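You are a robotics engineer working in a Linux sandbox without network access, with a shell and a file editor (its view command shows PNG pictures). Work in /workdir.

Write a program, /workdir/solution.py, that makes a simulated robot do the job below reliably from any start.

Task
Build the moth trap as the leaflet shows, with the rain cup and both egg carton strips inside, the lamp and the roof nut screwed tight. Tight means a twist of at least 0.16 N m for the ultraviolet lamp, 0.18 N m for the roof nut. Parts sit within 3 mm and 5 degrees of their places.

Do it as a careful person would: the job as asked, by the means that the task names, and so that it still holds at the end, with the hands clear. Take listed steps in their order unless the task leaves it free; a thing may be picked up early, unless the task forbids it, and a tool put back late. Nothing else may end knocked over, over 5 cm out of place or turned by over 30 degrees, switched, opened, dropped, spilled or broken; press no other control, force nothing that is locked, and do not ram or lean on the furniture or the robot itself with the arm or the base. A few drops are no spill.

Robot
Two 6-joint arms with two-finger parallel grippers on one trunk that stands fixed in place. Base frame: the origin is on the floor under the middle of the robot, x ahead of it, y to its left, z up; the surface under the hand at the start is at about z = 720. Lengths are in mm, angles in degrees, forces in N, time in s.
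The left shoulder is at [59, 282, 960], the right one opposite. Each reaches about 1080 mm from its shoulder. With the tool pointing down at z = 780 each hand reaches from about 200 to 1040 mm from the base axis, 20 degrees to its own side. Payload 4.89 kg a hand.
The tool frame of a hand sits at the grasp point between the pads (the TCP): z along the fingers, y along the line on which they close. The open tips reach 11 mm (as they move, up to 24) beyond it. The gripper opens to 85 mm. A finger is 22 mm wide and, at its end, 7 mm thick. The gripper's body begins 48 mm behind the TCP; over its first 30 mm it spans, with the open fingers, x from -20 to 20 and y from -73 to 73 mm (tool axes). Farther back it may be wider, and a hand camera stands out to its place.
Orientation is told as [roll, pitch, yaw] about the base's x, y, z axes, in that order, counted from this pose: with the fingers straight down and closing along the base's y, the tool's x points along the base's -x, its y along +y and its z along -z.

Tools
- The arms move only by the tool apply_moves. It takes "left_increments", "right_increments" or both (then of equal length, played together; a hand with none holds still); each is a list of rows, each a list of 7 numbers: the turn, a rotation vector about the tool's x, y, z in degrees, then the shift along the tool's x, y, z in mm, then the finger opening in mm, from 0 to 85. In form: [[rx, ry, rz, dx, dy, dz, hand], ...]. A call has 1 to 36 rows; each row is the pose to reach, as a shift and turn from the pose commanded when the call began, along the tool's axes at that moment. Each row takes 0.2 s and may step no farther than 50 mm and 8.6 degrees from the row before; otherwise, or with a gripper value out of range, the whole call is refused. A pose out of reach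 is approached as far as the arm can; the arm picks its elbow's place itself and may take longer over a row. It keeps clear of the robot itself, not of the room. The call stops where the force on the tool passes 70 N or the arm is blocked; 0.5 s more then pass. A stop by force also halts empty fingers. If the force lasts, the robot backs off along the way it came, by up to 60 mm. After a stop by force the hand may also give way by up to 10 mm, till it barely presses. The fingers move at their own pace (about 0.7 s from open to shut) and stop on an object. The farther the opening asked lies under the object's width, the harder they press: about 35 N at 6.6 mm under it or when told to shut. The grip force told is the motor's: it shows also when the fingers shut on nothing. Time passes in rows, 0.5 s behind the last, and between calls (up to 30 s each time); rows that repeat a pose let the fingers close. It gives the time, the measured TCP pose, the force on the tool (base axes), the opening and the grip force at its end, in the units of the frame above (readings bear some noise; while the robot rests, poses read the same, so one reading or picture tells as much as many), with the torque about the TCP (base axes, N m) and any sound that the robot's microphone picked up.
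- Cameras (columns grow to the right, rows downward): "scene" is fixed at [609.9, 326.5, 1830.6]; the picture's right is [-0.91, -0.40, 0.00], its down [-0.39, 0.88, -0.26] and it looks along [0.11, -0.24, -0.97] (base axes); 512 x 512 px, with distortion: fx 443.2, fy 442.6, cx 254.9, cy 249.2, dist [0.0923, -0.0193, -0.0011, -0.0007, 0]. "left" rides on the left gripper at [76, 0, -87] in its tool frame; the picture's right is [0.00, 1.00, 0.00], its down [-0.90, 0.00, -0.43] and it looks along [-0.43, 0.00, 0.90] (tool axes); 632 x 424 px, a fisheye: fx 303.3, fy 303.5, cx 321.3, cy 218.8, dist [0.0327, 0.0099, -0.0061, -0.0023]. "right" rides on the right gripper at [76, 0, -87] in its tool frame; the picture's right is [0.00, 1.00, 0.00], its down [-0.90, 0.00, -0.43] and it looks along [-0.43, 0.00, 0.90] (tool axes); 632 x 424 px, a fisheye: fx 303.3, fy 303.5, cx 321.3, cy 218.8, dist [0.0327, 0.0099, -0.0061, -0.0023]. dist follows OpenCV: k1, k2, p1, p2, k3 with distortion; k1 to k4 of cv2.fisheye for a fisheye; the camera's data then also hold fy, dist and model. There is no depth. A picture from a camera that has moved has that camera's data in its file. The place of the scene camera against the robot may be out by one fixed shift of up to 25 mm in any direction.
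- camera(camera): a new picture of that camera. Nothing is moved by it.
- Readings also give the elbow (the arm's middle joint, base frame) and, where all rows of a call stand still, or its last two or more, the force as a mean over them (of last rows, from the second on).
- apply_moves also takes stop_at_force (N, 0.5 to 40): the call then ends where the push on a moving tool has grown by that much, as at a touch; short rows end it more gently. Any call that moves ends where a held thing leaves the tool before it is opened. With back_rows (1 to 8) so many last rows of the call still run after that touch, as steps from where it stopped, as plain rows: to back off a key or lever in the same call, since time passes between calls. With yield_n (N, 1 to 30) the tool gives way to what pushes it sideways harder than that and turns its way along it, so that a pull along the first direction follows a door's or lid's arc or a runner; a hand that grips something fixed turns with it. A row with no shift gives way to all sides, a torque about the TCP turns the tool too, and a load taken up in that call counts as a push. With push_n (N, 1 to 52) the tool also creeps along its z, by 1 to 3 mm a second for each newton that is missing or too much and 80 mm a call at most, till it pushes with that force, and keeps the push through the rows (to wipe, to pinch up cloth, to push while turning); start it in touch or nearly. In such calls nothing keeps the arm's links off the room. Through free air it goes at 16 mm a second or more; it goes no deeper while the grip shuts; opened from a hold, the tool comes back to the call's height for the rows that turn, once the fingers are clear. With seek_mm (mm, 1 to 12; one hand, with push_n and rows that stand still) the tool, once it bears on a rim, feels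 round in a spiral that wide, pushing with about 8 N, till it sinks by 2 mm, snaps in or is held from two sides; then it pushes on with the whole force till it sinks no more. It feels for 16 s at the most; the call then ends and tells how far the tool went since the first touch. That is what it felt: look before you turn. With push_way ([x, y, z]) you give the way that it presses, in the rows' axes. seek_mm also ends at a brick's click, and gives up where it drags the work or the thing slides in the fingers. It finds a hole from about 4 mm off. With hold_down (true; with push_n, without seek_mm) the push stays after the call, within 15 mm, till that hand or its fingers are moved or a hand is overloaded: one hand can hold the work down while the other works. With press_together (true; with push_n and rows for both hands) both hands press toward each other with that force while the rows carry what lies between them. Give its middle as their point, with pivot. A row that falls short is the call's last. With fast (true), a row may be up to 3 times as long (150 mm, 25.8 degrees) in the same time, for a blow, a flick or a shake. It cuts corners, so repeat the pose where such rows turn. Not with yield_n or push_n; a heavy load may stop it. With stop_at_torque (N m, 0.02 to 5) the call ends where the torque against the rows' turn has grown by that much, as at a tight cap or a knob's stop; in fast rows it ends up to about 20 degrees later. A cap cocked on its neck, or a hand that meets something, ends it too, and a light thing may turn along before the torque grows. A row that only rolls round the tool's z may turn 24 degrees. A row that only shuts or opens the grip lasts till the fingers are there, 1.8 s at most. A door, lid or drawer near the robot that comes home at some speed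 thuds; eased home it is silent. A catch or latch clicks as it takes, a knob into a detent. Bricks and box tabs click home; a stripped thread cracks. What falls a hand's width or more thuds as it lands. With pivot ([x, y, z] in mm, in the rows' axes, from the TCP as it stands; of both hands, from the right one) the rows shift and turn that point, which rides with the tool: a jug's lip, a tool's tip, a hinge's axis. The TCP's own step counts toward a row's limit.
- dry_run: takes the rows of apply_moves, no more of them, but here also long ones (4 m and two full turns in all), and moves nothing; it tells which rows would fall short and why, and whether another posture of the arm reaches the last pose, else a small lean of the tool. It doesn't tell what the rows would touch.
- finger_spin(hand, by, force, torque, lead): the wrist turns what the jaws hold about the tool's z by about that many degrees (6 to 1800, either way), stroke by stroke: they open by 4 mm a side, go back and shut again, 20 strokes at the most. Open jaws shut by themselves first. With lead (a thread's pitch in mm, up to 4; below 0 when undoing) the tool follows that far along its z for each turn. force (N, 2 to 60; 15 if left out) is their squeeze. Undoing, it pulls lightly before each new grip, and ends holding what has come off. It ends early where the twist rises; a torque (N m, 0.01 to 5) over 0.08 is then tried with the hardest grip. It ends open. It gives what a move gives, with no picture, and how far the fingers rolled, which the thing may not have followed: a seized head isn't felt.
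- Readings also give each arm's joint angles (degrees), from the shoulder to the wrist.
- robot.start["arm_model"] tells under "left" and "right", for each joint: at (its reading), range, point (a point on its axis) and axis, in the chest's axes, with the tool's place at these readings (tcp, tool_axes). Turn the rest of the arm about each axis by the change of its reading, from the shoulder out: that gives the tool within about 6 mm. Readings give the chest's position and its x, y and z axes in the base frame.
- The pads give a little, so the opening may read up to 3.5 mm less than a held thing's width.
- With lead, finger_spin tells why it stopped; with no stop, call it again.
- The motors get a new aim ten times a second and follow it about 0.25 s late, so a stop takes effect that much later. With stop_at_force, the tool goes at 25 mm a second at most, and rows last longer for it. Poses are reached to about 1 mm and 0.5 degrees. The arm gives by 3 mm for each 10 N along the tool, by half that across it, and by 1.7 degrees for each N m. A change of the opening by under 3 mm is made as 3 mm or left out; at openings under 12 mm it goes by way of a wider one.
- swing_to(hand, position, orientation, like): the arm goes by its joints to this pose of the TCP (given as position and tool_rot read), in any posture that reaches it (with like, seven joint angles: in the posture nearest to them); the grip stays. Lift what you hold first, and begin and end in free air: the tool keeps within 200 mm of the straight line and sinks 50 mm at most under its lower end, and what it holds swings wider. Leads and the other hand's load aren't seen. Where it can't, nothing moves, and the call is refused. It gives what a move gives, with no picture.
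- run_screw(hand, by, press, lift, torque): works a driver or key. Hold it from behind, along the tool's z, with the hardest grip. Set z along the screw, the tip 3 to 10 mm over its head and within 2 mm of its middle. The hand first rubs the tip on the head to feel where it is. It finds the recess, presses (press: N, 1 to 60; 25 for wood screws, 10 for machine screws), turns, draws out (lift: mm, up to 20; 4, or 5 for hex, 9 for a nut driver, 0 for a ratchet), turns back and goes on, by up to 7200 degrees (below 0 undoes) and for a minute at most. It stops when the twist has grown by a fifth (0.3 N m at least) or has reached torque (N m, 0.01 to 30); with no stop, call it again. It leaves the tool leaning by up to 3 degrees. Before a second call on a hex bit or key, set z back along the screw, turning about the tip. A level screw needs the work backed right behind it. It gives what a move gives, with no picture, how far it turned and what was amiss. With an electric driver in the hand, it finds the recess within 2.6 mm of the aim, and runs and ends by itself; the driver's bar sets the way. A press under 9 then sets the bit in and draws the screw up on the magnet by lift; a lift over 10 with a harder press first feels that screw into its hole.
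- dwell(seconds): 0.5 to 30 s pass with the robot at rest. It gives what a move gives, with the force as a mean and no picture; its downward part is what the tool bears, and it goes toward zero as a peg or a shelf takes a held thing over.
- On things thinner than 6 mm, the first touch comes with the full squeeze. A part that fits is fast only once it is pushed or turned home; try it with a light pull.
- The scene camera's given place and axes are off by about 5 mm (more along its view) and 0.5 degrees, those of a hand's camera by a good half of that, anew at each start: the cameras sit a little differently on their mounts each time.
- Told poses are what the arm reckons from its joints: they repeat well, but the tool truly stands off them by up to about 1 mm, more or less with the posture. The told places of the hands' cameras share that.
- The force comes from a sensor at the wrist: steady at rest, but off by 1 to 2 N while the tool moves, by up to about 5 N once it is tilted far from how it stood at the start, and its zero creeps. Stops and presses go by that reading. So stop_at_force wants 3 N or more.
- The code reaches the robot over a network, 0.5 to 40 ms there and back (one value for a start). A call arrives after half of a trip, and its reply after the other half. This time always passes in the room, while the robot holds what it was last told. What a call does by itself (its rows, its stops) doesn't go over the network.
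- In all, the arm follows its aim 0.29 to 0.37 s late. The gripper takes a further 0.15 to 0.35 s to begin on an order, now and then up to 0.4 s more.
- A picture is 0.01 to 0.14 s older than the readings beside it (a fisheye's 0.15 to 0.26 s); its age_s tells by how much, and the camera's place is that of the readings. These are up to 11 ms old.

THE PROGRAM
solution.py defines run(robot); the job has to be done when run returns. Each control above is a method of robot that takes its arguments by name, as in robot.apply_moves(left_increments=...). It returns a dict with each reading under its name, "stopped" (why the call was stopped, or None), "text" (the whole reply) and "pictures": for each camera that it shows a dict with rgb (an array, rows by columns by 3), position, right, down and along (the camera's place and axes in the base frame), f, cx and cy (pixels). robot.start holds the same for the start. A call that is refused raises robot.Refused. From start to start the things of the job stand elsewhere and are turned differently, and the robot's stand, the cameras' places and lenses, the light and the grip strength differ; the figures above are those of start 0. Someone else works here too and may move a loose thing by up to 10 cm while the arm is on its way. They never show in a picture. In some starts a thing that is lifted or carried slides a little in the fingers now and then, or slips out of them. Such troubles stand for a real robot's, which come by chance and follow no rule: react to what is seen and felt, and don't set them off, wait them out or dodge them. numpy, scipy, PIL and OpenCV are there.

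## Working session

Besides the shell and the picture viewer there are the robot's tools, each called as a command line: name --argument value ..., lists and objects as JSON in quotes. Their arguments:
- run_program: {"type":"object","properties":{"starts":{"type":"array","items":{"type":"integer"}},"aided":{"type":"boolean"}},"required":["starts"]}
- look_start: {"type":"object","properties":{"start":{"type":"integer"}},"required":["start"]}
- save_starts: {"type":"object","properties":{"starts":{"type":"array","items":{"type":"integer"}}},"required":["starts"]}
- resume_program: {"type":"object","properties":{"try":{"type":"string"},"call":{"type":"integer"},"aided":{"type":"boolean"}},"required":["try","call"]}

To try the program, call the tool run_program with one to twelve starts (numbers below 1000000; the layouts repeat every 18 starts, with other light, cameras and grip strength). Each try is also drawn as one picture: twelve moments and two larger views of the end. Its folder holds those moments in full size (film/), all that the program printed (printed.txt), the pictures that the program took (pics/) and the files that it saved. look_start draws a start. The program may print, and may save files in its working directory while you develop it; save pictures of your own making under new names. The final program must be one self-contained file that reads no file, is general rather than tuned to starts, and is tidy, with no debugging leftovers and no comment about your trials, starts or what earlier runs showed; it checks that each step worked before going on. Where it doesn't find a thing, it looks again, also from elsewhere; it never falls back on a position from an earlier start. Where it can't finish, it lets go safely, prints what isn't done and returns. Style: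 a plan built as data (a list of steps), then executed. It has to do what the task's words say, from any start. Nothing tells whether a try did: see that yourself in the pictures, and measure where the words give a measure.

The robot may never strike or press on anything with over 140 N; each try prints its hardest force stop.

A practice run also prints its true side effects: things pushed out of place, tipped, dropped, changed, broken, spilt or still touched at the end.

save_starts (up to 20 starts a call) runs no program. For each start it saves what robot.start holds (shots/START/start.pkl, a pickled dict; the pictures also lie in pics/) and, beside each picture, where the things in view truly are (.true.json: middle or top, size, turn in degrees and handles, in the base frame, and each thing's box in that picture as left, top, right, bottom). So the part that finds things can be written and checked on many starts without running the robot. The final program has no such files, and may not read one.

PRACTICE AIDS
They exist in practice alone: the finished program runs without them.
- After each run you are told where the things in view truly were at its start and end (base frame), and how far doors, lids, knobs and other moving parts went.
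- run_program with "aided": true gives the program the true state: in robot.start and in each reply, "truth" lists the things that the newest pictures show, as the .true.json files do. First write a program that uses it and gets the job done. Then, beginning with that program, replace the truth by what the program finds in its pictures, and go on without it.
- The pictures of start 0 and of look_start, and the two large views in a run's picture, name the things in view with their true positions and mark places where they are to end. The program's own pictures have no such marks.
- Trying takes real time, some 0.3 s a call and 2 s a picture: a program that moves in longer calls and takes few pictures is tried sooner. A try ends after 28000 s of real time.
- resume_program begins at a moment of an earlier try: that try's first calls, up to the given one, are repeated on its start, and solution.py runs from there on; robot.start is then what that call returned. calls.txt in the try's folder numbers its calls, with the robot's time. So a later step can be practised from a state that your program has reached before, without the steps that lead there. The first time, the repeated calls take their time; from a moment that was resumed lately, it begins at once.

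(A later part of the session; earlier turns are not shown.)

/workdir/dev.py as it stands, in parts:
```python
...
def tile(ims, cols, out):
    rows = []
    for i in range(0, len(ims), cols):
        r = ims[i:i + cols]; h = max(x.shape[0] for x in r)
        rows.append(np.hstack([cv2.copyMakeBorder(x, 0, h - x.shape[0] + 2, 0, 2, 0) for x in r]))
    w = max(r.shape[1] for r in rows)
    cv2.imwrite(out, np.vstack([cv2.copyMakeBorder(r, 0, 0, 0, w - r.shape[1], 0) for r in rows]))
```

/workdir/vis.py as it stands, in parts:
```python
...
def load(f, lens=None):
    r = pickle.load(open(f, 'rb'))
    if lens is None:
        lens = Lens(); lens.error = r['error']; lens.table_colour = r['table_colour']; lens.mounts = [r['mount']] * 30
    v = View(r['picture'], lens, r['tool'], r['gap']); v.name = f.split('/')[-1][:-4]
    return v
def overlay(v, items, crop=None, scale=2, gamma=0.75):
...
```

```bash
cd /workdir && cat src/p4_bench.py src/p5_handling.py
```

```text
# ---------------------------------------------------------------- the bench and what stands on it

KIT = ((TUB, 1), (LID, 1), (ROOF, 1), (CUP, 1), (NUT, 1), (LAMP, 1), (ROW, 1), (STRIP, 2))
# Places to look from, for the left hand (mirrored for the right): x, y, z, yaw, lean.
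SURVEY = ((680, 340, 1020, 0, 2), (790, 330, 1000, 85, -8), (790, 330, 1000, -85, 0), (700, 70, 1000, 0, 0))
LOOKOUTS = ((870, 150, 980, -20, 8), (900, 420, 980, 0, 8), (640, 480, 1000, 10, -12), (620, 200, 1000, -15, -12),
            (760, 0, 1000, -60, -5), (820, 520, 1000, 70, -5))


def standing(pose, z):
    """The pose, set upright with its foot at z."""
    return upright(pose[0, 3], pose[1, 3], z, yaw_of(pose))


class Bench:
    """The two hands, and what is known about the parts on the table."""

    def __init__(self, robot):
        self.hands = [Hand(robot, 'left'), Hand(robot, 'right')]
        self.parts = []
        self.table = TABLE_GUESS
        self.table_room = None      # map: how far each spot of the table is from its edge or from foreign things

    def loose(self, shape):
        return [part for part in self.parts if part.shape is shape and not part.fitted]

    def fitted(self, shape):
        return [part for part in self.parts if part.shape is shape and part.fitted]

    def besides(self, *parts):
        return [part for part in self.parts if part not in parts]

    def travel(self, hand, target):
        """Takes the hand to the target, high enough to clear what stands near its way."""
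        for other in self.hands:
            home = tool_pose(480, 500 * other.sign, 1020, 0)
            if other is not hand and other.sign * (other.pose[1, 3] - target[1, 3]) < 480 and apart(other.pose, home) > 20:
                self.cruise(other, home)
        self.cruise(hand, target)

    def cruise(self, hand, target):
        way = np.linspace(hand.pose[:3, 3], target[:3, 3], 40)
        zones = [(140, -40), (80, tip_reach(hand.gap))]
        if hand.load:
            zones.append((np.linalg.norm(hand.load.shape.half) + 30, hand.pose[2, 3] - hand.load.pose[2, 3]))
        level = max(way[0, 2], way[-1, 2])
        for part in self.besides(hand.load):
            distance = level_distance(part.shape.half, carried(inverse(part.pose), way)).min()
            level = max([level] + [part.top + hang + 18 for radius, hang in zones if distance < radius])
        if level > way[0, 2] + 4:
            hand.rise(level - way[0, 2], 45)
        if level > way[-1, 2] + 4:
            hand.go(hand.drawn_in(shift(z=level - way[-1, 2]) @ target))
        hand.go(target)

    def look_from(self, hand, place):
        x, y, z, yaw, lean = place
        self.travel(hand, hand.drawn_in(tool_pose(x, y * hand.sign, z, yaw * hand.sign, lean)))
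        return hand.look()

    def spot(self, views, shape, count=1, area=FIELD):
        """Adds up to count parts of this kind that the views show standing on the table."""
        z = self.table + shape.stands
        fits = detect(views, shape, z, area, count, self.parts)
        for found in fits:
            pose = standing(found.pose, z)
            if shape is ROW:
                self.parts += [Part(VANE, pose @ shift(y=y)) for y in ROW_SPACING] + [Part(RACK, pose)]
            else:
                self.parts.append(Part(shape, pose))
        return len(fits)

    def survey(self):
        """Looks over the table, finds the parts and works out how the cameras sit."""
        views = {hand: [self.look_from(hand, place) for place in SURVEY] for hand in self.hands}
        for own in views.values():
            learn_table_colour(own)
            calibrate(own, [], self.table)
        every = [view for own in views.values() for view in own]
        for shape, count in KIT:
            self.spot(every, shape, count)
        marks = [part for part in self.parts if part.shape in (TUB, LID, ROOF, CUP, NUT, LAMP, VANE)]
        self.table = np.mean([calibrate(own, marks, self.table) for own in views.values()])
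        for part in self.parts:
            part.pose = standing(part.pose, self.table + part.shape.stands)
        self.map_table(every)

    def map_table(self, views):
        wood = np.max([view.from_above(self.table, FIELD, 'wood')[1] for view in views], axis=0) > 0.5
        cells = np.dstack([*(np.indices(wood.shape) + 0.5) * CELL, np.zeros(wood.shape)]) + [FIELD[0], FIELD[2], 0]
        for part in self.parts:
            wood |= level_distance(part.shape.half, carried(inverse(part.pose), cells)) < 30
        wood = cv2.morphologyEx(wood.astype(np.uint8), cv2.MORPH_CLOSE, np.ones((3, 3), np.uint8))
        self.table_room = cv2.distanceTransform(wood, cv2.DIST_L2, 5) * CELL

    def on_table(self, points):
        """The least distance of the points from the table's edge."""
        cells = ((points[:, :2] - [FIELD[0], FIELD[2]]) / CELL).astype(int).clip(0, np.array(self.table_room.shape) - 1)
        return self.table_room[cells[:, 0], cells[:, 1]].min()

    def find(self, shape):
        """A loose part of this kind; if none is known, it is looked for from one place after another."""
        views = []
        for place, hand in [(place, hand) for place in LOOKOUTS + SURVEY for hand in self.hands]:
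            if self.loose(shape):
                break
            views.append(self.look_from(hand, place))
            self.spot(views, shape)
        if not self.loose(shape):
            raise Trouble(f'the {shape.name} was not found')
        return self.loose(shape)[0]

    def shift_part(self, part, pose):
        """Notes a new pose for a part; what is fitted to it goes along."""
        change = pose @ inverse(part.pose)
        for moved in [p for p in self.parts if p.fitted] if part.fitted else [part]:
            moved.pose = change @ moved.pose

    def refine(self, view, part, shape=None):
        """Measures a part that stands where it was last seen, or nearly."""
        found = fit([view], shape or part.shape, part.pose, STANDING, 8, self.besides(part))
        if found.good:
            self.shift_part(part, standing(found.pose, part.pose[2, 3]))
        return found.good

    def follow(self, view, part):
        """Measures a part that someone may have moved; tells how far it is from where it was last seen."""
        before, others = part.pose, self.besides(part)
        fits = [fit([view], part.shape, before, STANDING, 8, others)]
        if fits[0].support < 0.75:
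            x, y, z = before[:3, 3]
            fits += detect([view], part.shape, z, (x - 240, x + 240, y - 240, y + 240), 1, others)
        found = max(fits, key=lambda f: f.support)
        if not found.good:
            raise Trouble(f'the {part.shape.name} is not where it was')
        yaw = yaw_of(before) + wrap(yaw_of(found.pose) - yaw_of(before), part.shape.period or 360)
        self.shift_part(part, upright(*found.pose[:2, 3], before[2, 3], yaw))
        return apart(before, part.pose)


# ---------------------------------------------------------------- picking up and putting down

HIGH_LOOK, LOW_LOOK = 110, 32       # how far over the grip the hand stops to look


def grips(shape, leans, yaws=None):
    """Tool poses, in the part's frame, at which the fingers can shut on it."""
    grip = shape.grip
    return [turn(z=yaw) @ tool_pose(0, offset, grip.tips + 11 * abs(math.sin(math.radians(lean))), 0, lean)
            @ shift(z=-tip_reach(grip.width))
            for lean in leans for yaw in yaws or grip.yaws for offset in grip.offsets]


def likenesses(shape, pose):
    """The poses in which the part would look the same."""
    return [pose @ turn(z=yaw) for yaw in np.arange(0, 360, shape.period or 30)]


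def effort(bench, hand, part, tool, headroom):
    """How awkward it is to bring the open hand down to this pose; infinite where it cannot be done."""
    if not hand.reaches(shift(z=headroom) @ tool, 3):
        return math.inf
    room = room_around(carried(tool, gripper_points(part.shape.grip.opening)), bench.besides(part))
    if room < 4:
        return math.inf
    return 0.04 * abs(hand.posture(tool)[1]) + 0.5 * tilt_of(tool) + 2 * max(0, 16 - room)


def best_seat(bench, hand, part, grasp, seats):
    """The least effort with which the part, so held, can be set in one of the seats, and that seat."""
    efforts = [effort(bench, hand, part, seat @ inverse(grasp), 90) for seat in seats]
    return min(efforts), seats[int(np.argmin(efforts))]


def choose_grip(bench, part, options, seats=None, hands=None):
    """The hand and the grip that suit best both for taking the part and for one of the seats."""
    ways = sorted(((effort(bench, hand, part, part.pose @ grip, HIGH_LOOK), index, hand, grip)
                   for hand in hands or bench.hands for index, grip in enumerate(options)), key=lambda way: way[:2])
    least, best = math.inf, None
    for taking, _, hand, grip in ways:
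        if taking < least:
            total = taking + (best_seat(bench, hand, part, inverse(grip), seats)[0] if seats else 0)
            if total < least:
                least, best = total, (hand, grip)
    return best


def approach(bench, hand, part, grip):
    """Brings the open hand down round the part, measuring it on the way; tells whether it was still there."""
    hand.opening = 85
    bench.travel(hand, shift(z=HIGH_LOOK) @ part.pose @ grip)
    if bench.follow(hand.look(), part) > 15:
        return False
    hand.opening = max(part.shape.grip.opening, 50)
    hand.go(shift(z=LOW_LOOK + 16 * (part.shape is TUB)) @ part.pose @ grip, 30)
    if bench.follow(hand.look(), part) > 8:
        return False
    hand.opening = part.shape.grip.opening
    hand.go(shift(z=LOW_LOOK) @ part.pose @ grip)
    hand.go(part.pose @ grip, 3, stop_at_force=6)
    return True


def shut_on(hand, part):
    grip = part.shape.grip
    hand.set_opening(max(0, grip.width - grip.squeeze))
    if hand.gap < grip.width - 3.6 or hand.gap > grip.width + 4:
        raise Trouble(f'the fingers did not shut on the {part.shape.name}')
    hand.load, hand.grasp = part, inverse(hand.pose) @ part.pose


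def check_load(hand, view):
    """Measures how the load sits between the pads, where it may have slid."""
    part, pads = hand.load, view.tool @ shift(z=tip_reach(hand.gap) - 8)
    found = fit([view], part.shape, part.pose, HELD, 5, about=pads)
    slid = max((fit([view], part.shape, shift(z=-drop) @ part.pose, SLID, 8, about=pads) for drop in (0, 5, 10, 15)),
               key=lambda f: f.count)
    change = six_of(inverse(found.pose) @ slid.pose)
    if slid.count >= found.count and (np.linalg.norm(change[:3]) > 2 or np.linalg.norm(change[3:]) > 2):
        found = slid
    if not found.good:
        raise Trouble(f'the {part.shape.name} is not held as it should be')
    hand.grasp = inverse(view.tool) @ found.pose
    part.pose = hand.pose @ hand.grasp


def let_go(hand):
    part, hand.load = hand.load, None
    hand.set_opening(part.shape.grip.opening)
    hand.go(shift(z=LOW_LOOK + 10) @ hand.pose, 12)


def take(bench, part, options, seats=None, hands=None):
    """Shuts a hand on the part and gives that hand; None if no grip suits."""
    for _ in range(4):
        choice = choose_grip(bench, part, options, seats, hands)
        if not choice:
            return None
        hand, grip = choice
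        if approach(bench, hand, part, grip):
            shut_on(hand, part)
            return hand
    raise Trouble(f'the {part.shape.name} does not keep still')


def lift(hand, height):
    hand.go(shift(z=height) @ hand.pose, 5, stop_at_force=40)
    check_load(hand, hand.look())


def hold_at(hand, pose, step=20.0):
    """Brings the load to this pose."""
    hand.go(pose @ inverse(hand.grasp), step)


def free_spot(bench, part, keep_clear):
    """The nearest clear spot of the table on which the part is within easy reach."""
    obstacles = bench.besides(part) + keep_clear
    spots = [upright(x, y, bench.table, yaw_of(part.pose)) for x, y in lattice((580, 920), (-520, 600), spacing=15)]
    side = np.sign(part.pose[1, 3] - 100)
    shoulder = next(hand.shoulder for hand in bench.hands if hand.sign == side)
    for spot in sorted(spots, key=lambda s: apart(s, part.pose)):
        patch = footprint(part.shape, spot)
        if math.hypot(*(spot[:2, 3] - shoulder[:2])) < 865 and bench.on_table(patch) > 20 and all(
                level_distance(o.shape.half, carried(inverse(o.pose), patch)).min() > 22 + 0.3 * o.shape.height
                for o in obstacles):
            return spot
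    raise Trouble(f'there is no room for the {part.shape.name}')


def set_aside(bench, part, keep_clear=()):
    """Moves a loose part to a clear spot within easy reach."""
    options = grips(part.shape, (0, -8, 8, -16, 16, -24, 24))
    hand = take(bench, part, options, likenesses(part.shape, free_spot(bench, part, list(keep_clear))))
    if not hand:
        raise Trouble(f'the {part.shape.name} cannot be gripped')
    spot = free_spot(bench, part, list(keep_clear))
    spot = best_seat(bench, hand, part, hand.grasp, likenesses(part.shape, spot))[1]
    lift(hand, 20)
    bench.travel(hand, shift(z=20) @ spot @ inverse(hand.grasp))
    check_load(hand, hand.look())
    hand.move(shift(z=-2) @ spot @ inverse(hand.grasp), 1.5, stop_at_force=4)
    part.pose = standing(part.pose, bench.table)
    let_go(hand)
    bench.follow(hand.look(), part)
```

```bash
cd /workdir && cat src/p6_job.py dev_hooks.py dev_tail.py mk.sh x1.py x2.py lg.sh sh.py sf.py vis.py
```

```text
# ---------------------------------------------------------------- the steps of the job

WORK_REACH = {'left': 835, 'right': 868}    # how far from each shoulder the trap may stand


def workable(bench, pose):
    return all(math.hypot(*(pose[:2, 3] - hand.shoulder[:2])) <= WORK_REACH[hand.side] for hand in bench.hands)


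def swept(tub, goal):
    """The tub at stations along its way to the goal."""
    way, swing = (goal - tub.pose)[:3, 3], wrap(yaw_of(goal) - yaw_of(tub.pose))
    return [Part(TUB, shift(*(share * way)) @ tub.pose @ turn(z=share * swing)) for share in (0.25, 0.5, 0.75, 1)]


def building_spot(bench, tub):
    """Where both hands can work on the trap, with the least to be cleared away; and what that is."""
    others = bench.besides(tub)
    patches = [footprint(part.shape, part.pose) for part in others]
    points, firsts = np.vstack(patches), np.cumsum([0] + [len(patch) for patch in patches[:-1]])
    penalty = np.array([{RACK: 1e6, VANE: 1e6, LAMP: 1e6, LID: 300, ROOF: 140}.get(part.shape, 100) for part in others])
    least, best = 1e6, None
    for x, y, swing in lattice((700, 820), (-100, 140), (-45, 45), spacing=15):
        goal = upright(x, y, bench.table, yaw_of(tub.pose) + swing)
        if not workable(bench, shift(z=0) @ goal @ shift()) or bench.on_table(footprint(TUB, goal)) < 15:
            continue
        distances = [level_distance(TUB.half, carried(inverse(station.pose), points)) for station in swept(tub, goal)]
        room = np.minimum.reduceat(np.min(distances, axis=0), firsts)
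        final_room = np.minimum.reduceat(distances[-1], firsts)
        blocked = (room < 6) | (final_room < 14)
        cost = penalty @ blocked + 0.15 * apart(goal, tub.pose) + 0.25 * abs(swing) - min(40, final_room[~blocked].min())
        if cost < least:
            least, best = cost, (goal, [part for part, block in zip(others, blocked) if block])
    if not best:
        raise Trouble('there is no room for the tub within reach')
    return best


def draw_tub_near(bench):
    tub = bench.find(TUB)
    if not workable(bench, shift(-4) @ tub.pose):
        goal, in_the_way = building_spot(bench, tub)
        for part in in_the_way:
            set_aside(bench, part, swept(tub, goal))
        hand = take(bench, tub, grips(TUB, (0,)), [goal])
        if not hand:
            raise Trouble('the tub cannot be gripped')
        goal, in_the_way = building_spot(bench, tub)
        hand.go(goal @ inverse(hand.grasp), 5, stop_at_force=20)
        tub.pose = standing(tub.pose, bench.table)
        let_go(hand)
    hand = bench.hands[1]
    hand.opening = 85
    views = []
    for yaw in (-20, 60):
        bench.travel(hand, tool_pose(*tub.pose[:2, 3], bench.table + 150, yaw))
        views.append(hand.look())
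        bench.follow(views[-1], tub)
    ways = [fit(views, FENCES, tub.pose @ turn(z=yaw), STANDING * [0.01, 0.01, 1, 1, 1, 0.01], 2.5) for yaw in (0, 90)]
    tub.pose = tub.pose @ turn(z=90 * (ways[1].support > ways[0].support))
    tub.fitted = True


@dataclass
class Seat:
    """A place in the trap."""
    shape: Shape                # the kind of part that goes there
    base: Shape                 # the part that takes it
    pose: np.ndarray            # in that part's frame
    entry: float                # how far over this pose the two first meet
    view_from: float            # how far over it the base is seen well


def bring(bench, seat):
    """Fetches a part for the seat and holds it just over it; gives the hand and the pose that it is to end in."""
    base, part = bench.fitted(seat.base)[0], bench.find(seat.shape)
    options = grips(seat.shape, (0, -8, 8, -16, 16) if seat.shape in (CUP, LID, ROOF) else (0,))
    hand = take(bench, part, options, likenesses(seat.shape, base.pose @ seat.pose))
    if not hand:
        set_aside(bench, part)
        hand = take(bench, part, options, likenesses(seat.shape, base.pose @ seat.pose))
    lift(hand, 30)
    place = inverse(base.pose) @ best_seat(bench, hand, part, hand.grasp, likenesses(seat.shape, base.pose @ seat.pose))[1]
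    bench.travel(hand, shift(z=seat.view_from) @ base.pose @ place @ inverse(hand.grasp))
    view = hand.look()
    check_load(hand, view)
    bench.follow(view, base)
    hold_at(hand, shift(z=seat.view_from) @ base.pose @ place)
    hold_at(hand, shift(z=seat.entry + 8) @ base.pose @ place)
    view = hand.look()
    check_load(hand, view)
    bench.refine(view, base)
    for height in (5, 2.5):
        hold_at(hand, shift(z=seat.entry + height) @ base.pose @ place)
    return hand, base.pose @ place


def lower(hand, home, force=10):
    hand.move(shift(z=-3) @ home @ inverse(hand.grasp), 1.0, stop_at_force=force)
    log('   left', six_of(inverse(home) @ hand.load.pose))
    return hand.load.pose[2, 3] - home[2, 3]


def put_in(bench, seat):
    hand, home = bring(bench, seat)
    part = hand.load
    save(bench, 'over seat')
    if lower(hand, home) > 2:
        hand.play([hand.pose] * 3, push_n=10, seek_mm=4)
        log('   left', six_of(inverse(home) @ hand.load.pose))
    hand.look()
    let_go(hand)
    part.pose, part.fitted = home, True
    fit([hand.look()], part.shape, part.pose, LOOSE, 8, bench.besides(part))
    save(bench, 'placed ' + part.shape.name)


# ================================================================ development only
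import pickle, time, os, sys
np.set_printoptions(precision=2, suppress=True, linewidth=200)
LOG = open('log.txt', 'w'); CALLS = [0]
def log(*a):
    print(*a, file=LOG); LOG.flush()
_call = Hand.call
def _logged(self, control, **kw):
    CALLS[0] += 1
    short = {k: (f'{len(v)}r {np.round(v[-1], 1).tolist()}' if k.endswith('increments') else v) for k, v in kw.items()}
    r = _call(self, control, **kw)
    std = ('time_s', 'left_', 'right_', 'chest')
    extra = [l for l in r['text'].split('\n') if l and not l.startswith(std) and 'joints allow' not in l]
    log(f'#{CALLS[0]} t{r["time_s"]:.0f} {control[:6]} {short} -> p{self.pose[:3,3]} rot{np.array(r[self.side+"_tool_rot"])} F{self.force} T{self.torque} gap{self.gap} gf{r[self.side+"_finger_force"]}', '; '.join(extra))
    self.reply = {k: v for k, v in r.items() if k != 'pictures'}
    return r
Hand.call = _logged
_vinit = View.__init__
def _view(self, picture, lens, tool, gap):
    _vinit(self, picture, lens, tool, gap); self.picture = picture
View.__init__ = _view
_look = Hand.look
def _looked(self):
    CALLS[0] += 1
    v = _look(self); v.name = f'{CALLS[0]:03d}{self.side[0]}'
    pickle.dump(dict(picture=v.picture, tool=self.pose, gap=self.gap, side=self.side, error=self.lens.error, mount=self.lens.mount, table_colour=self.lens.table_colour), open(v.name + '.pkl', 'wb'))
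    log(f'#{CALLS[0]} look {v.name}')
    return v
Hand.look = _looked

_fit = fit
def fit(views, shape, guess, freedom=STANDING, span=8, others=(), about=None):
    f = _fit(views, shape, guess, freedom, span, others, about)
    if len(views) == 1:
        A = guess if about is None else about
        log(f'     fit {shape.name} s{f.support:.2f}/{f.count} at {f.pose[:3,3]} yaw {yaw_of(f.pose):.2f} d{six_of(inverse(A) @ f.pose @ inverse(guess) @ A)} +-{f.doubt}')
        FITS.append((views[0].name, shape.name, f.pose)); pickle.dump(FITS, open('fits.pkl', 'wb'))
    return f
FITS = []
SHAPES = {s.name: s for s in (TUB, LID, STRIP, CUP, NUT, ROOF, LAMP, VANE, RACK)}
def save(b, name):
    st = dict(calls=CALLS[0], table=b.table, room=b.table_room, parts=[(p.shape.name, p.pose, p.fitted) for p in b.parts],
              hands=[(h.lens.error, h.lens.table_colour, h.lens.mount, h.opening, b.parts.index(h.load) if h.load else None, h.grasp) for h in b.hands])
    pickle.dump(st, open(f'state_{CALLS[0]}.pkl', 'wb')); log('=====', name, 'state', CALLS[0])
def restore(b, path):
    st = pickle.load(open(path, 'rb')); b.table, b.table_room = st['table'], st['room']; CALLS[0] = st['calls']
    b.parts = [Part(SHAPES[n], p, f) for n, p, f in st['parts']]
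    for h, (e, c, m, o, l, g) in zip(b.hands, st['hands']):
        h.lens.error, h.lens.table_colour, h.lens.mounts, h.opening, h.load, h.grasp = e, c, [m] * 20, o, None if l is None else b.parts[l], g

_run = run
def run(robot):
    import traceback
    try: _run(robot)
    except Exception: log(traceback.format_exc()); print('CRASH', traceback.format_exc()[-300:])
#!/bin/bash
cd /workdir; cat src/p*.py dev_hooks.py ${1:-/dev/null} dev_tail.py > solution.py; python -m py_compile solution.py

def run(robot):
    b = Bench(robot); b.survey(); save(b, 'surveyed')
    log([h.lens.error for h in b.hands], b.table)
    draw_tub_near(b); save(b, 'tub')
    for seat in (Seat(CUP, TUB, shift(z=4), 16, 90), Seat(STRIP, TUB, shift(0, 50, 4), 6, 90), Seat(STRIP, TUB, shift(0, -50, 4), 6, 90), Seat(LID, TUB, shift(z=47), 27, 80)):
        put_in(b, seat)
    hand, home = bring(b, Seat(LAMP, LID, shift(z=44), 12, 50)); save(b, 'lamp over')
    lower(hand, home); hand.look(); save(b, 'lamp down')

def run(robot):
    b = Bench(robot); restore(b, '/workdir/runs/011_start7/state_147.pkl'); CALLS[0] = 155
    h = b.hands[0]; h.opening = 22; p0 = h.pose
    h.look()
    for k in range(1, 11):
        h.move(shift(z=3 * k) @ p0, 3)
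    h.look()
#!/bin/bash
# lg.sh dir from to
awk -v a=$2 -v b=$3 '/^#/{n=substr($1,2)+0} n>=a && n<=b' /workdir/runs/$1/log.txt | sed -E 's/ +/ /g; s/\[ /[/g; s/ \]/]/g; s/apply_ \{.(left|right)_increments.: ./\1 /; s/-0\.0([],])/0\1/g; s/0\.0([],])/0\1/g; s/, /,/g; s/ \+-\[.*//' | cut -c1-${4:-230}
from vis import *
from dev import tile
import sys
d=sys.argv[1]; sc=float(sys.argv[2]); cols=int(sys.argv[3])
fs=[f for n in sys.argv[4:] for f in sorted(glob.glob(f'runs/{d}/{n}[lr].pkl'))]
tile([overlay(load(f),[],scale=sc) for f in fs],cols,'v/m.png')
# sf.py dir scale cols crop(x0,y0,x1,y1|0) names...  : pictures with the last fits drawn in
from vis import *
from dev import tile
import sys
d=sys.argv[1]; sc=float(sys.argv[2]); cols=int(sys.argv[3]); crop=eval(sys.argv[4])
F=pickle.load(open(f'runs/{d}/fits.pkl','rb')); S={s.name:s for s in list(globals().values()) if isinstance(s,Shape)}
ims=[]
for n in sys.argv[5:]:
    for f in sorted(glob.glob(f'runs/{d}/{int(n):03d}[lr].pkl')):
        v=load(f); last={k:p for m,k,p in F if m==v.name}
        ims.append(overlay(v,[(S[k],p) for k,p in last.items()],crop,sc))
tile(ims,cols,'v/m.png')
exec(open('/workdir/src/p1_geometry.py').read()); exec(open('/workdir/src/p2_vision.py').read())
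import pickle, json, glob, time
np.set_printoptions(precision=2, suppress=True, linewidth=200)
def oldview(f, lens):
    r = pickle.load(open(f, 'rb')); tp, tR, side, w = r['tool']; T = np.eye(4); T[:3, :3] = tR; T[:3, 3] = tp
    return View(r['pictures'][side], lens, T, w)
def truth(s):
    T = {}
    for c in ('scene', 'left', 'right'):
        for t in json.load(open(f'/workdir/shots/{s%18}/pics/000_{c}.true.json'))['things']: T[(t['name'], tuple(t['centre']))] = t
    return list(T.values())
def load(f, lens=None):
    r = pickle.load(open(f, 'rb'))
    if lens is None:
        lens = Lens(); lens.error = r['error']; lens.table_colour = r['table_colour']; lens.mounts = [r['mount']] * 30
    v = View(r['picture'], lens, r['tool'], r['gap']); v.name = f.split('/')[-1][:-4]
    return v
def overlay(v, items, crop=None, scale=2, gamma=0.75):
    im = cv2.resize((255 * (v.rgb[:, :, ::-1] / 255) ** gamma).astype(np.uint8), None, fx=scale, fy=scale, interpolation=cv2.INTER_CUBIC)
    for sh, pose in items:
        eye = v.pose[:3, 3]; e = sh.edges(carried(inverse(pose), eye)); p = carried(pose, e[:, :3])
        p = p[v.shows(p) & ~hidden(eye, p, pose, sh.solids)]
        for u in v.project(p): cv2.circle(im, tuple(int(round(((c + .5) * scale - .5) * 16)) for c in u), 12, (0, 0, 255), -1, cv2.LINE_AA, 4)
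    if crop: im = im[int(crop[1] * scale):int(crop[3] * scale), int(crop[0] * scale):int(crop[2] * scale)].copy()
    cv2.putText(im, v.name, (4, 14), 0, 0.5, (0, 255, 255), 1)
    return im
```

```bash
cd /workdir && ls runs/011_start7/*.pkl | tr '\n' ' ' | sed 's#runs/011_start7/##g'; echo; ./lg.sh 011_start7 66 92 200; python sh.py 011_start7 1.3 2 069 071 077 080
```

```text
003l.pkl 006l.pkl 008l.pkl 012l.pkl 016r.pkl 019r.pkl 021r.pkl 023r.pkl 028l.pkl 030l.pkl 042r.pkl 044r.pkl 046r.pkl 048r.pkl 053r.pkl 056r.pkl 059r.pkl 063r.pkl 066r.pkl 069r.pkl 071r.pkl 076r.pkl 079r.pkl 082r.pkl 087r.pkl 090r.pkl 093r.pkl 095r.pkl 100r.pkl 103r.pkl 106r.pkl 111r.pkl 114r.pkl 119l.pkl 121l.pkl 124l.pkl 126l.pkl 128l.pkl 133l.pkl 137l.pkl 140l.pkl 144l.pkl 147l.pkl 150l.pkl 152l.pkl fits.pkl state_108.pkl state_114.pkl state_142.pkl state_147.pkl state_23.pkl state_44.pkl state_61.pkl state_66.pkl state_84.pkl state_90.pkl 
#66 look 066r
 fit rain cup s0.90/73 at [742.42 108.48 724.69] yaw 29.49 d[-0.93 -0.25 0.78 -0.03 0.3 0.]
===== placed rain cup state 66
#67 t135 right 3r [0,0,0,-5.7,-0.3,-76.2,85.0]'} -> p[739.3 107.5 880.9] rot[-0.2 -4.3 29.6] F[0.1 0.9 -0.5] T[-0.12 0.03 -0.03] gap85.2 gf0.1 
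#68 t137 right 6r [0.2,4.3,10.4,131.3,-141.8,-9.2,85.0]'} -> p[694.8 -81.2 881.] rot[-0.1 -0.1 19.] F[-0.1 1.6 -0.5] T[-0.23 -0.01 -0.01] gap85.2 gf0.1 
#69 look 069r
 fit egg carton strip s0.71/65 at [698.17 -81.67 719.93] yaw 108.68 d[-1.9 -2.88 0.02 -0.01 -0. -0.46]
 fit egg carton strip s0.71/65 at [698.17 -81.67 719.93] yaw 108.67 d[-0.27 -2.11 0.02 -0.01 -0. 0.67]
 fit egg carton strip s0.71/65 at [698.17 -81.67 719.93] yaw 108.67 d[6.73 -2.11 0.02 -0.01 -0. 0.67]
 fit egg carton strip s0.71/65 at [698.17 -81.67 719.93] yaw 108.67 d[-7.27 -2.11 0.02 -0.01 -0. 0.67]
 fit egg carton strip s0.71/65 at [698.17 -81.67 719.93] yaw 108.68 d[-0.27 4.89 0.02 -0.01 -0. 0.68]
 fit egg carton strip s0.71/65 at [698.17 -81.67 719.93] yaw 108.67 d[-0.27 -9.11 0.02 -0.01 -0. 0.67]
 fit egg carton strip s0.36/30 at [683.32 -38.04 719.92] yaw 108.94 d[0.76 -2.61 0. -0. 0. 0.94]
 fit egg carton strip s0.46/41 at [686.67 -47.52 719.92] yaw 108.59 d[-2.29 -2.86 0. -0. 0. 0.59]
 fit egg carton strip s0.25/21 at [680.71 -30.55 719.91] yaw 109.08 d[1.69 -2.43 -0. 0. 0. 1.08]
 fit egg carton strip s0.37/31 at [683.3 -38.02 719.92] yaw 108.97 d[0.78 4.41 0. -0. 0. 0.97]
 fit egg carton strip s0.36/30 at [683.32 -38.03 719.92] yaw 108.95 d[0.77 -9.6 0. -0. 0. 0.95]
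 fit egg carton strip s0.35/31 at [711.59 -120.04 719.91] yaw 110.07 d[4.14 -1.88 -0.01 -0. -0. 2.07]
 fit egg carton strip s0.32/27 at [716.52 -133.32 719.91] yaw 110.16 d[-3.01 -2.47 -0. 0. 0. 2.16]
 fit egg carton strip s0.44/39 at [710.13 -115.96 719.91] yaw 110.22 d[1.47 -1.75 -0. -0.01 0. 2.22]
 fit egg carton strip s0.35/31 at [711.66 -120.24 719.91] yaw 110.05 d[3.93 5.11 -0.01 -0. -0. 2.05]
 fit egg carton strip s0.35/31 at [711.67 -120.29 719.91] yaw 110.05 d[3.89 -8.89 -0.01 -0. -0. 2.05]
 fit egg carton strip s0.20/8 at [742.4 28.01 719.91] yaw 40.68 d[-11.18 2.58 -0. 0. 0. 40.68]
 fit egg carton strip s1.00/29 at [746.71 37.2 719.91] yaw -0.65 d[0.13 11.77 0. -0. 0. -0.65]
 fit egg carton strip s0.13/5 at [754.8 26.39 719.91] yaw 21.62 d[-5.78 0.95 -0. 0. 0. 21.62]
 fit egg carton strip s0.18/8 at [749.5 22.98 719.91] yaw 22.59 d[-4.08 4.54 -0. 0. 0. 22.59]
 fit egg carton strip s0.55/16 at [753.56 37.08 719.91] yaw -0.62 d[-0.02 4.65 0. -0. 0. -0.62]
#70 t139 right 4r [-0.1,0.1,0.3,-2.9,-1.4,78.3,50]'} -> p[698.1 -81.7 802.4] rot[-0.1 -0.1 19.] F[-0.2 0.5 0.1] T[-0.07 -0.02 0.01] gap50.4 gf0.1 
#71 look 071r
 fit egg carton strip s0.46/32 at [700.44 -80.45 719.92] yaw 107.07 d[0.42 -2.54 0.01 0. -0. -1.61]
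 fit egg carton strip s0.63/44 at [697.36 -81.31 719.91] yaw 111.79 d[-1.76 -2.52 -0.01 -0. 0. 3.79]
 fit egg carton strip s0.63/44 at [697.36 -81.31 719.91] yaw 111.79 d[5.24 -2.53 -0.01 -0. 0. 3.79]
 fit egg carton strip s0.33/24 at [694.39 -72.87 719.91] yaw 111.61 d[0.18 -2.31 -0. -0. -0. 3.61]
 fit egg carton strip s0.46/32 at [700.44 -80.46 719.92] yaw 107.07 d[-1.9 1.28 0.01 0. -0. -0.93]
 fit egg carton strip s0.25/21 at [683.12 -85.78 719.94] yaw 106.33 d[-1.61 5.4 0.02 -0. -0. -1.67]
 fit egg carton strip s0.22/17 at [712.23 -120.7 719.91] yaw 104.58 d[1.06 -5.65 0. -0. 0. 2.58]
 fit egg carton strip s0.21/16 at [715.01 -129.86 719.92] yaw 104.33 d[-1.47 -6.47 0. -0. -0. 2.33]
 fit egg carton strip s0.30/22 at [710.83 -115.09 719.92] yaw 105.21 d[-0.16 -5.46 0. 0. 0. 3.21]
 fit egg carton strip s0.26/20 at [712.64 -120.53 719.91] yaw 105.18 d[1.15 0.91 0. -0. 0. 3.18]
 fit egg carton strip s0.34/26 at [710.32 -121.27 719.91] yaw 108.56 d[0.9 -10.66 -0.01 -0. 0. 6.56]
 fit egg carton strip s0.26/20 at [682.84 -39.02 719.92] yaw 115.02 d[-2.4 -2.68 0. 0. 0. 1.02]
 fit egg carton strip s0.42/32 at [684.63 -47.98 719.92] yaw 112.55 d[-4.31 -0.66 0. 0. 0.01 -1.45]
 fit egg carton strip s0.16/12 at [679.85 -33.18 719.92] yaw 116.13 d[-2.85 -2.32 0. -0. 0. 2.13]
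 fit egg carton strip s0.35/25 at [687.03 -37.5 719.91] yaw 109.21 d[-2.71 -0.12 0. 0. 0. -4.79]
 fit egg carton strip s0.17/14 at [671.98 -43.7 719.92] yaw 114.83 d[-2.26 2.15 0.01 0. 0. 0.83]
 fit egg carton strip s0.11/8 at [710.25 -164.27 719.91] yaw 86.78 d[3.65 -3.33 0. 0. 0. -3.22]
 fit egg carton strip s0.04/3 at [717. -174.05 719.91] yaw 93.60 d[0.87 -10.08 -0. 0. 0. 3.6]
 fit egg carton strip s0.11/8 at [706.56 -164.55 719.91] yaw 82.97 d[-3.63 0.36 -0. 0. 0. -7.03]
 fit egg carton strip s0.08/6 at [713.54 -163.98 719.91] yaw 89.99 d[3.93 0.38 -0. -0. 0. -0.01]
 fit egg carton strip s0.11/9 at [687.59 -161.55 719.91] yaw 79.63 d[6.37 12.33 -0. 0. 0. -10.37]
#72 t142 right 2r [-0.1,0.1,-2.8,0.6,0.6,-0.4,26.0]'} -> p[697.8 -80.7 803.4] rot[-0.1 -0.1 21.6] F[0.1 0. -0.4] T[0. 0.02 -0.02] gap26.4 gf0.1 
#73 t145 right 12r [-0.1,0.1,-0.2,0.7,-0.3,32.7,26.0]','stop_at_force': 6} -> p[697.3 -81.4 771.1] rot[0.4 0. 21.6] F[0.1 0.5 1.2] T[-0.09 0.03 0.] gap26.0 gf0.1 
#74 t146 right 2r [0,0,0,0,0,0,0]'} -> p[697.2 -81.4 770.8] rot[0.4 0.1 21.6] F[0. 0.9 1.5] T[-0.14 0.12 0.01] gap23.6 gf27.7 
#75 t149 right 7r [0,0,0,0.1,0.2,-30,0]','stop_at_force': 40} -> p[696.8 -81.5 800.1] rot[0.4 0. 21.6] F[-0.1 0.5 -1.5] T[-0.06 -0.01 -0.02] gap23.6 gf27.9 
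#76 look 076r
 fit egg carton strip s0.92/46 at [697.34 -81.31 749.19] yaw 111.67 d[-0.2 -0.04 0.03 0.01 -0.15 0.13]
 fit egg carton strip s0.88/44 at [697.36 -81.3 749.65] yaw 111.66 d[0.62 -0.04 -0.41 0.01 -1.54 0.13]
 fit egg carton strip s0.90/45 at [697.37 -81.31 749.62] yaw 111.66 d[0.73 -0.01 -5.38 0.01 -1.51 0.13]
 fit egg carton strip s0.77/48 at [698.05 -80.97 750.36] yaw 111.62 d[9.4 0.09 -9.82 0. -13.46 0.08]
 fit egg carton strip s0.24/18 at [683.12 -87.48 748.59] yaw 111.71 d[12.46 -0.43 -14.32 0.03 3.14 0.1]
#77 t150 right 3r [0,0,0,0,0.4,-62.5,0]'} -> p[696.8 -81.5 863.3] rot[0.4 0. 21.6] F[-0.8 0.1 -0.3] T[0. -0.11 -0.01] gap23.6 gf27.5 
#78 t154 right 17r [-13.3,8.1,111.6,-128.1,197.1,2.1,0]'} -> p[742.7 149.1 861.2] rot[0.3 13.6 -90.4] F[-1. 0.8 -1.3] T[-0.08 -0.12 -0.05] gap23.6 gf27.7 
#79 look 079r
 fit egg carton strip s0.64/37 at [742.69 159.39 812.56] yaw -0.31 d[-0.01 -0.09 -0.05 0.01 0. -0.04]
 fit egg carton strip s0.78/45 at [743.03 159.72 814.31] yaw -0.32 d[0.18 0.25 -1.69 0.01 0.93 -0.02]
 fit egg carton strip s0.78/45 at [743.03 159.72 814.26] yaw -0.32 d[1.22 0.27 -6.52 0. 0.99 -0.03]
 fit egg carton strip s0.89/47 at [742.93 160.41 814.11] yaw -0.30 d[-3.94 0.17 -11.01 -0.02 10.02 -0.]
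 fit egg carton strip s0.57/46 at [742.55 158.46 811.26] yaw -0.21 d[12.54 -0.18 -11.43 0.02 -12.32 -0.19]
 fit tub s0.96/110 at [742.97 107.98 719.99] yaw -0.48 d[-0.12 -1.18 0.07 -0.01 -0. 0.03]
#80 t156 right 3r [-0.1,-10.1,0.1,6.0,0.3,0.4,0]'} -> p[743. 155.7 862.] rot[0.5 3.2 -90.3] F[-0.3 -0.1 -0.1] T[0.01 -0.02 0.] gap23.6 gf27.5 
#81 t157 right 5r [0.1,0.3,0.3,-5.0,-0.6,75.6,0]'} -> p[743.4 154.2 786.] rot[0.2 3.6 -90.9] F[0.2 0.2 -1.4] T[0. 0.04 0.] gap23.6 gf27.9 
#82 look 082r
 fit egg carton strip s0.87/46 at [743.64 158.56 737.77] yaw -0.86 d[1.23 -0.01 0.01 -0.01 0.15 0.05]
 fit egg carton strip s0.90/45 at [743.61 158.85 737.26] yaw -0.86 d[-0.61 -0.05 0.61 -0. 3.84 0.07]
 fit egg carton strip s0.90/45 at [743.61 158.85 737.24] yaw -0.86 d[-0.65 -0.04 -4.37 -0. 3.86 0.07]
 fit egg carton strip s0.78/45 at [743.5 157.74 736.94] yaw -0.83 d[5.97 -0.11 -8.84 0. -6.59 0.01]
 fit egg carton strip s0.51/38 at [743.6 152.13 720.54] yaw -0.84 d[0.93 0.04 2.35 -0. -7.44 0.01]
 fit tub s0.56/53 at [742.94 107.26 719.87] yaw -0.48 d[-0.02 -0.72 -0.04 0.01 -0. -0.]
#83 t158 right 2r [-0.1,-0.2,-0.4,-1.4,-0.5,2.7,0]'} -> p[743.1 152.6 783.3] rot[0.2 3.6 -90.4] F[-0.1 1.1 -0.3] T[-0.14 0.01 -0.01] gap23.6 gf28.1 
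#84 t160 right 2r [-0.1,-0.2,0.1,0.3,-0.2,2.6,0]'} -> p[742.2 153.9 781.3] rot[0.5 3.2 -90.4] F[0.4 0.4 -0.1] T[-0.06 0.07 0.] gap23.6 gf28.1 
===== over seat state 84
#85 t163 right 14r [0.2,0.2,0.1,-1.5,0.6,12.0,0]','stop_at_force': 10} -> p[742.9 153.4 775.5] rot[0.4 3.2 -90.4] F[-0.8 0.3 1.1] T[-0.02 -0.07 -0.04] gap23.6 gf27.7 stopped in row 14 (right hand): th
 left [0.06 0.2 3.22 -0.2 -0.07 0.11]
#86 t180 right 3r [0,0,0,0,0,0,0]','push_n': 10,'seek_mm': 4} -> p[742.5 154.5 775.6] rot[0.6 3. -90.9] F[0.8 -0.1 7.5] T[-0.32 0.04 0.15] gap23.6 gf27.5 the right tool went since the first touch: [-0
 left [-0.15 1.13 3.31 -0.4 -0.27 -0.4]
#87 look 087r
#88 t182 right 2r [0,0,0,0,0,0,26.0]'} -> p[742.4 154.5 775.6] rot[0.6 3. -90.9] F[0.2 1. -0.1] T[-0.14 0.04 0.] gap26.0 gf0.0 
#89 t184 right 5r [0,0,0,2.2,0.4,-41.9,26.0]'} -> p[742.6 154.4 813.2] rot[0.6 3. -90.4] F[0.5 0.5 -1.] T[-0.05 0.08 -0.01] gap26.0 gf0.1 
#90 look 090r
 fit egg carton strip s0.34/15 at [742.76 154. 721.03] yaw 2.15 d[-0.58 -3.27 -2.89 0.1 -5.28 2.63]
===== placed egg carton strip state 90
#91 t185 right 3r [0,0,0,3.5,0.7,-67.5,85.0]'} -> p[742.7 154.6 881.] rot[0.3 2.8 -90.4] F[0.2 0. -0.9] T[0.02 0.03 -0.01] gap85.2 gf0.1 
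#92 t189 right 13r [2.5,-1.9,-92.2,-497.6,197.6,-23.1,85.0]'} -> p[936.1 -345.5 878.9] rot[0.3 -0.3 1.6] F[0.3 0.5 0.] T[-0.07 0.05 -0.01] gap85.2 gf0.0 
```

View /workdir/v/m.png

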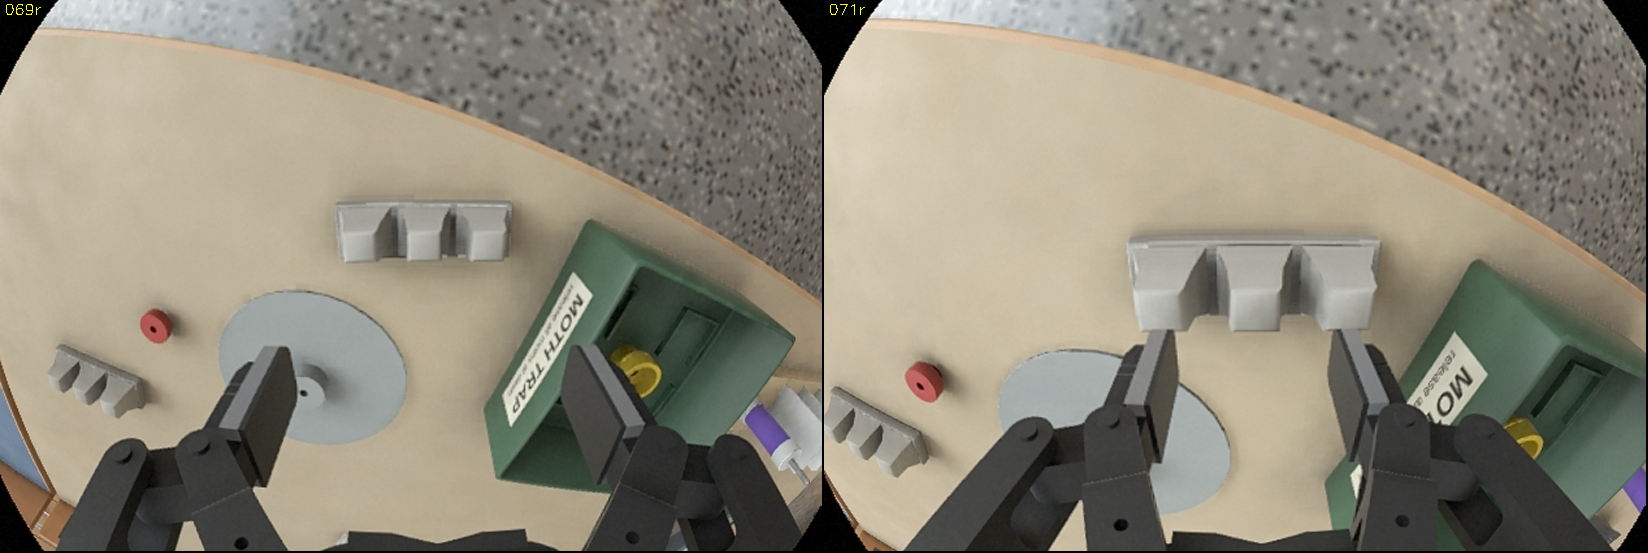

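```bash
cd /workdir && cat > z1.py <<'E'
from vis import *
from dev import tile
ims=[]
for f,crop in (('011_start7/071r',(220,160,450,270)),('011_start7/076r',(180,190,470,330)),('011_start7/095r',(220,160,450,270)),('011_start3/071r',(220,160,450,270))):
    fs=glob.glob(f'runs/{f[:-1]}[lr].pkl')
    if not fs: print('no',f); continue
    v=load(fs[0]); ims.append(overlay(v,[],crop,800/(crop[2]-crop[0]),gamma=1.3))
tile(ims,2,'v/m.png')
E
python z1.py; ls runs/011_start3/*.pkl | tr '\n' ' ' | sed 's#runs/011_start3/##g'
```

```text
no 011_start3/071r
003l.pkl 006l.pkl 008l.pkl 012l.pkl 016r.pkl 019r.pkl 021r.pkl 023r.pkl 028l.pkl 030l.pkl 041r.pkl 043r.pkl 045r.pkl 047r.pkl 052r.pkl 055r.pkl 058r.pkl 062r.pkl 065r.pkl 070l.pkl 072l.pkl 077l.pkl 080l.pkl fits.pkl state_23.pkl state_43.pkl state_60.pkl state_65.pkl 
```

View /workdir/v/m.png

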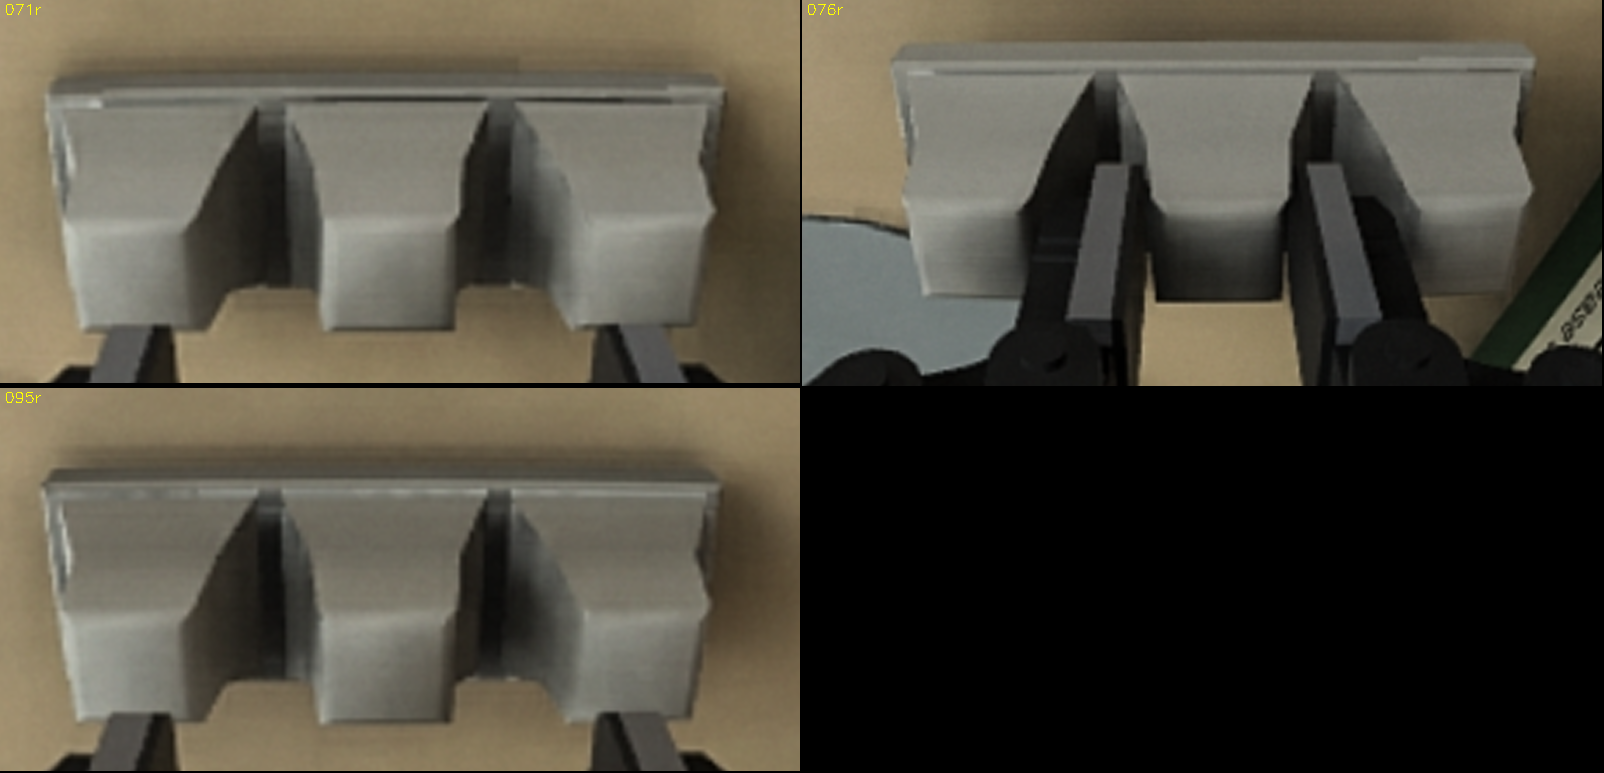

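```bash
cd /workdir && cat > z1.py <<'E'
from vis import *
from dev import tile
ims=[]
for f,crop in (('011_start7/087r',(150,140,500,400)),('011_start7/090r',(150,140,500,400)),('011_start7/111r',(150,140,500,400)),('011_start7/114r',(150,140,500,400))):
    fs=glob.glob(f'runs/{f[:-1]}[lr].pkl')
    v=load(fs[0]); ims.append(overlay(v,[],crop,600/(crop[2]-crop[0]),gamma=0.8))
tile(ims,2,'v/m.png')
E
python z1.py; ./lg.sh 011_start7 107 114 260 | grep -v ' fit '
```

```text
#107 t210 right 2r [-0.2,6.2,0.4,-4.7,-0.5,2.3,0]'} -> p[742.4 76.7 784.3] rot[-0.1 25.2 89.3] F[1.6 0.6 0.4] T[-0.06 0.19 -0.06] gap22.0 gf22.9 
#108 t211 right 2r [-0.1,0.1,0.2,-0.9,0.3,2.2,0]'} -> p[742.3 76.7 782.5] rot[-0.1 25.2 88.8] F[1. 0.8 -0.2] T[-0.12 0.11 -0.02] gap22.0 gf23.7 
===== over seat state 108
#109 t214 right 14r [0.1,0.1,-0.2,-5.1,0.2,11.0,0]','stop_at_force': 10} -> p[742.4 76.6 779.7] rot[-0.1 25.2 88.9] F[1.4 0.6 1.1] T[-0.09 0.15 -0.03] gap21.6 gf23.1 stopped in row 10 (right hand): the force on the tool changed by as much as was asked; the com
 left [-0.26 -0.02 6.26 -0.05 0. -0.15]
#110 t223 right 3r [0,0,0,0,0,0,0]','push_n': 10,'seek_mm': 4} -> p[736.9 67.9 779.9] rot[0.1 25.8 89.4] F[4.6 -1.8 9.9] T[-0.36 0.1 0.02] gap21.6 gf22.6 the right tool went since the first touch: [-5.1,-8.1,0.1]
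 left [5.15 9.26 6.68 0.55 -0.18 0.27]
#111 look 111r
#112 t225 right 2r [0,0,0,0,0,0,26.0]'} -> p[736.9 68. 779.9] rot[0.1 25.8 89.4] F[0.5 0.8 -0.4] T[-0.11 0.04 0.] gap25.6 gf0.0 
#113 t226 right 5r [0,0,0,18.3,0.1,-37.8,26.0]'} -> p[735. 68.9 817.1] rot[0.3 25.3 89.5] F[0.2 0.6 -0.9] T[-0.13 0.01 0.02] gap25.6 gf0.1 
#114 look 114r
===== placed egg carton strip state 114
```

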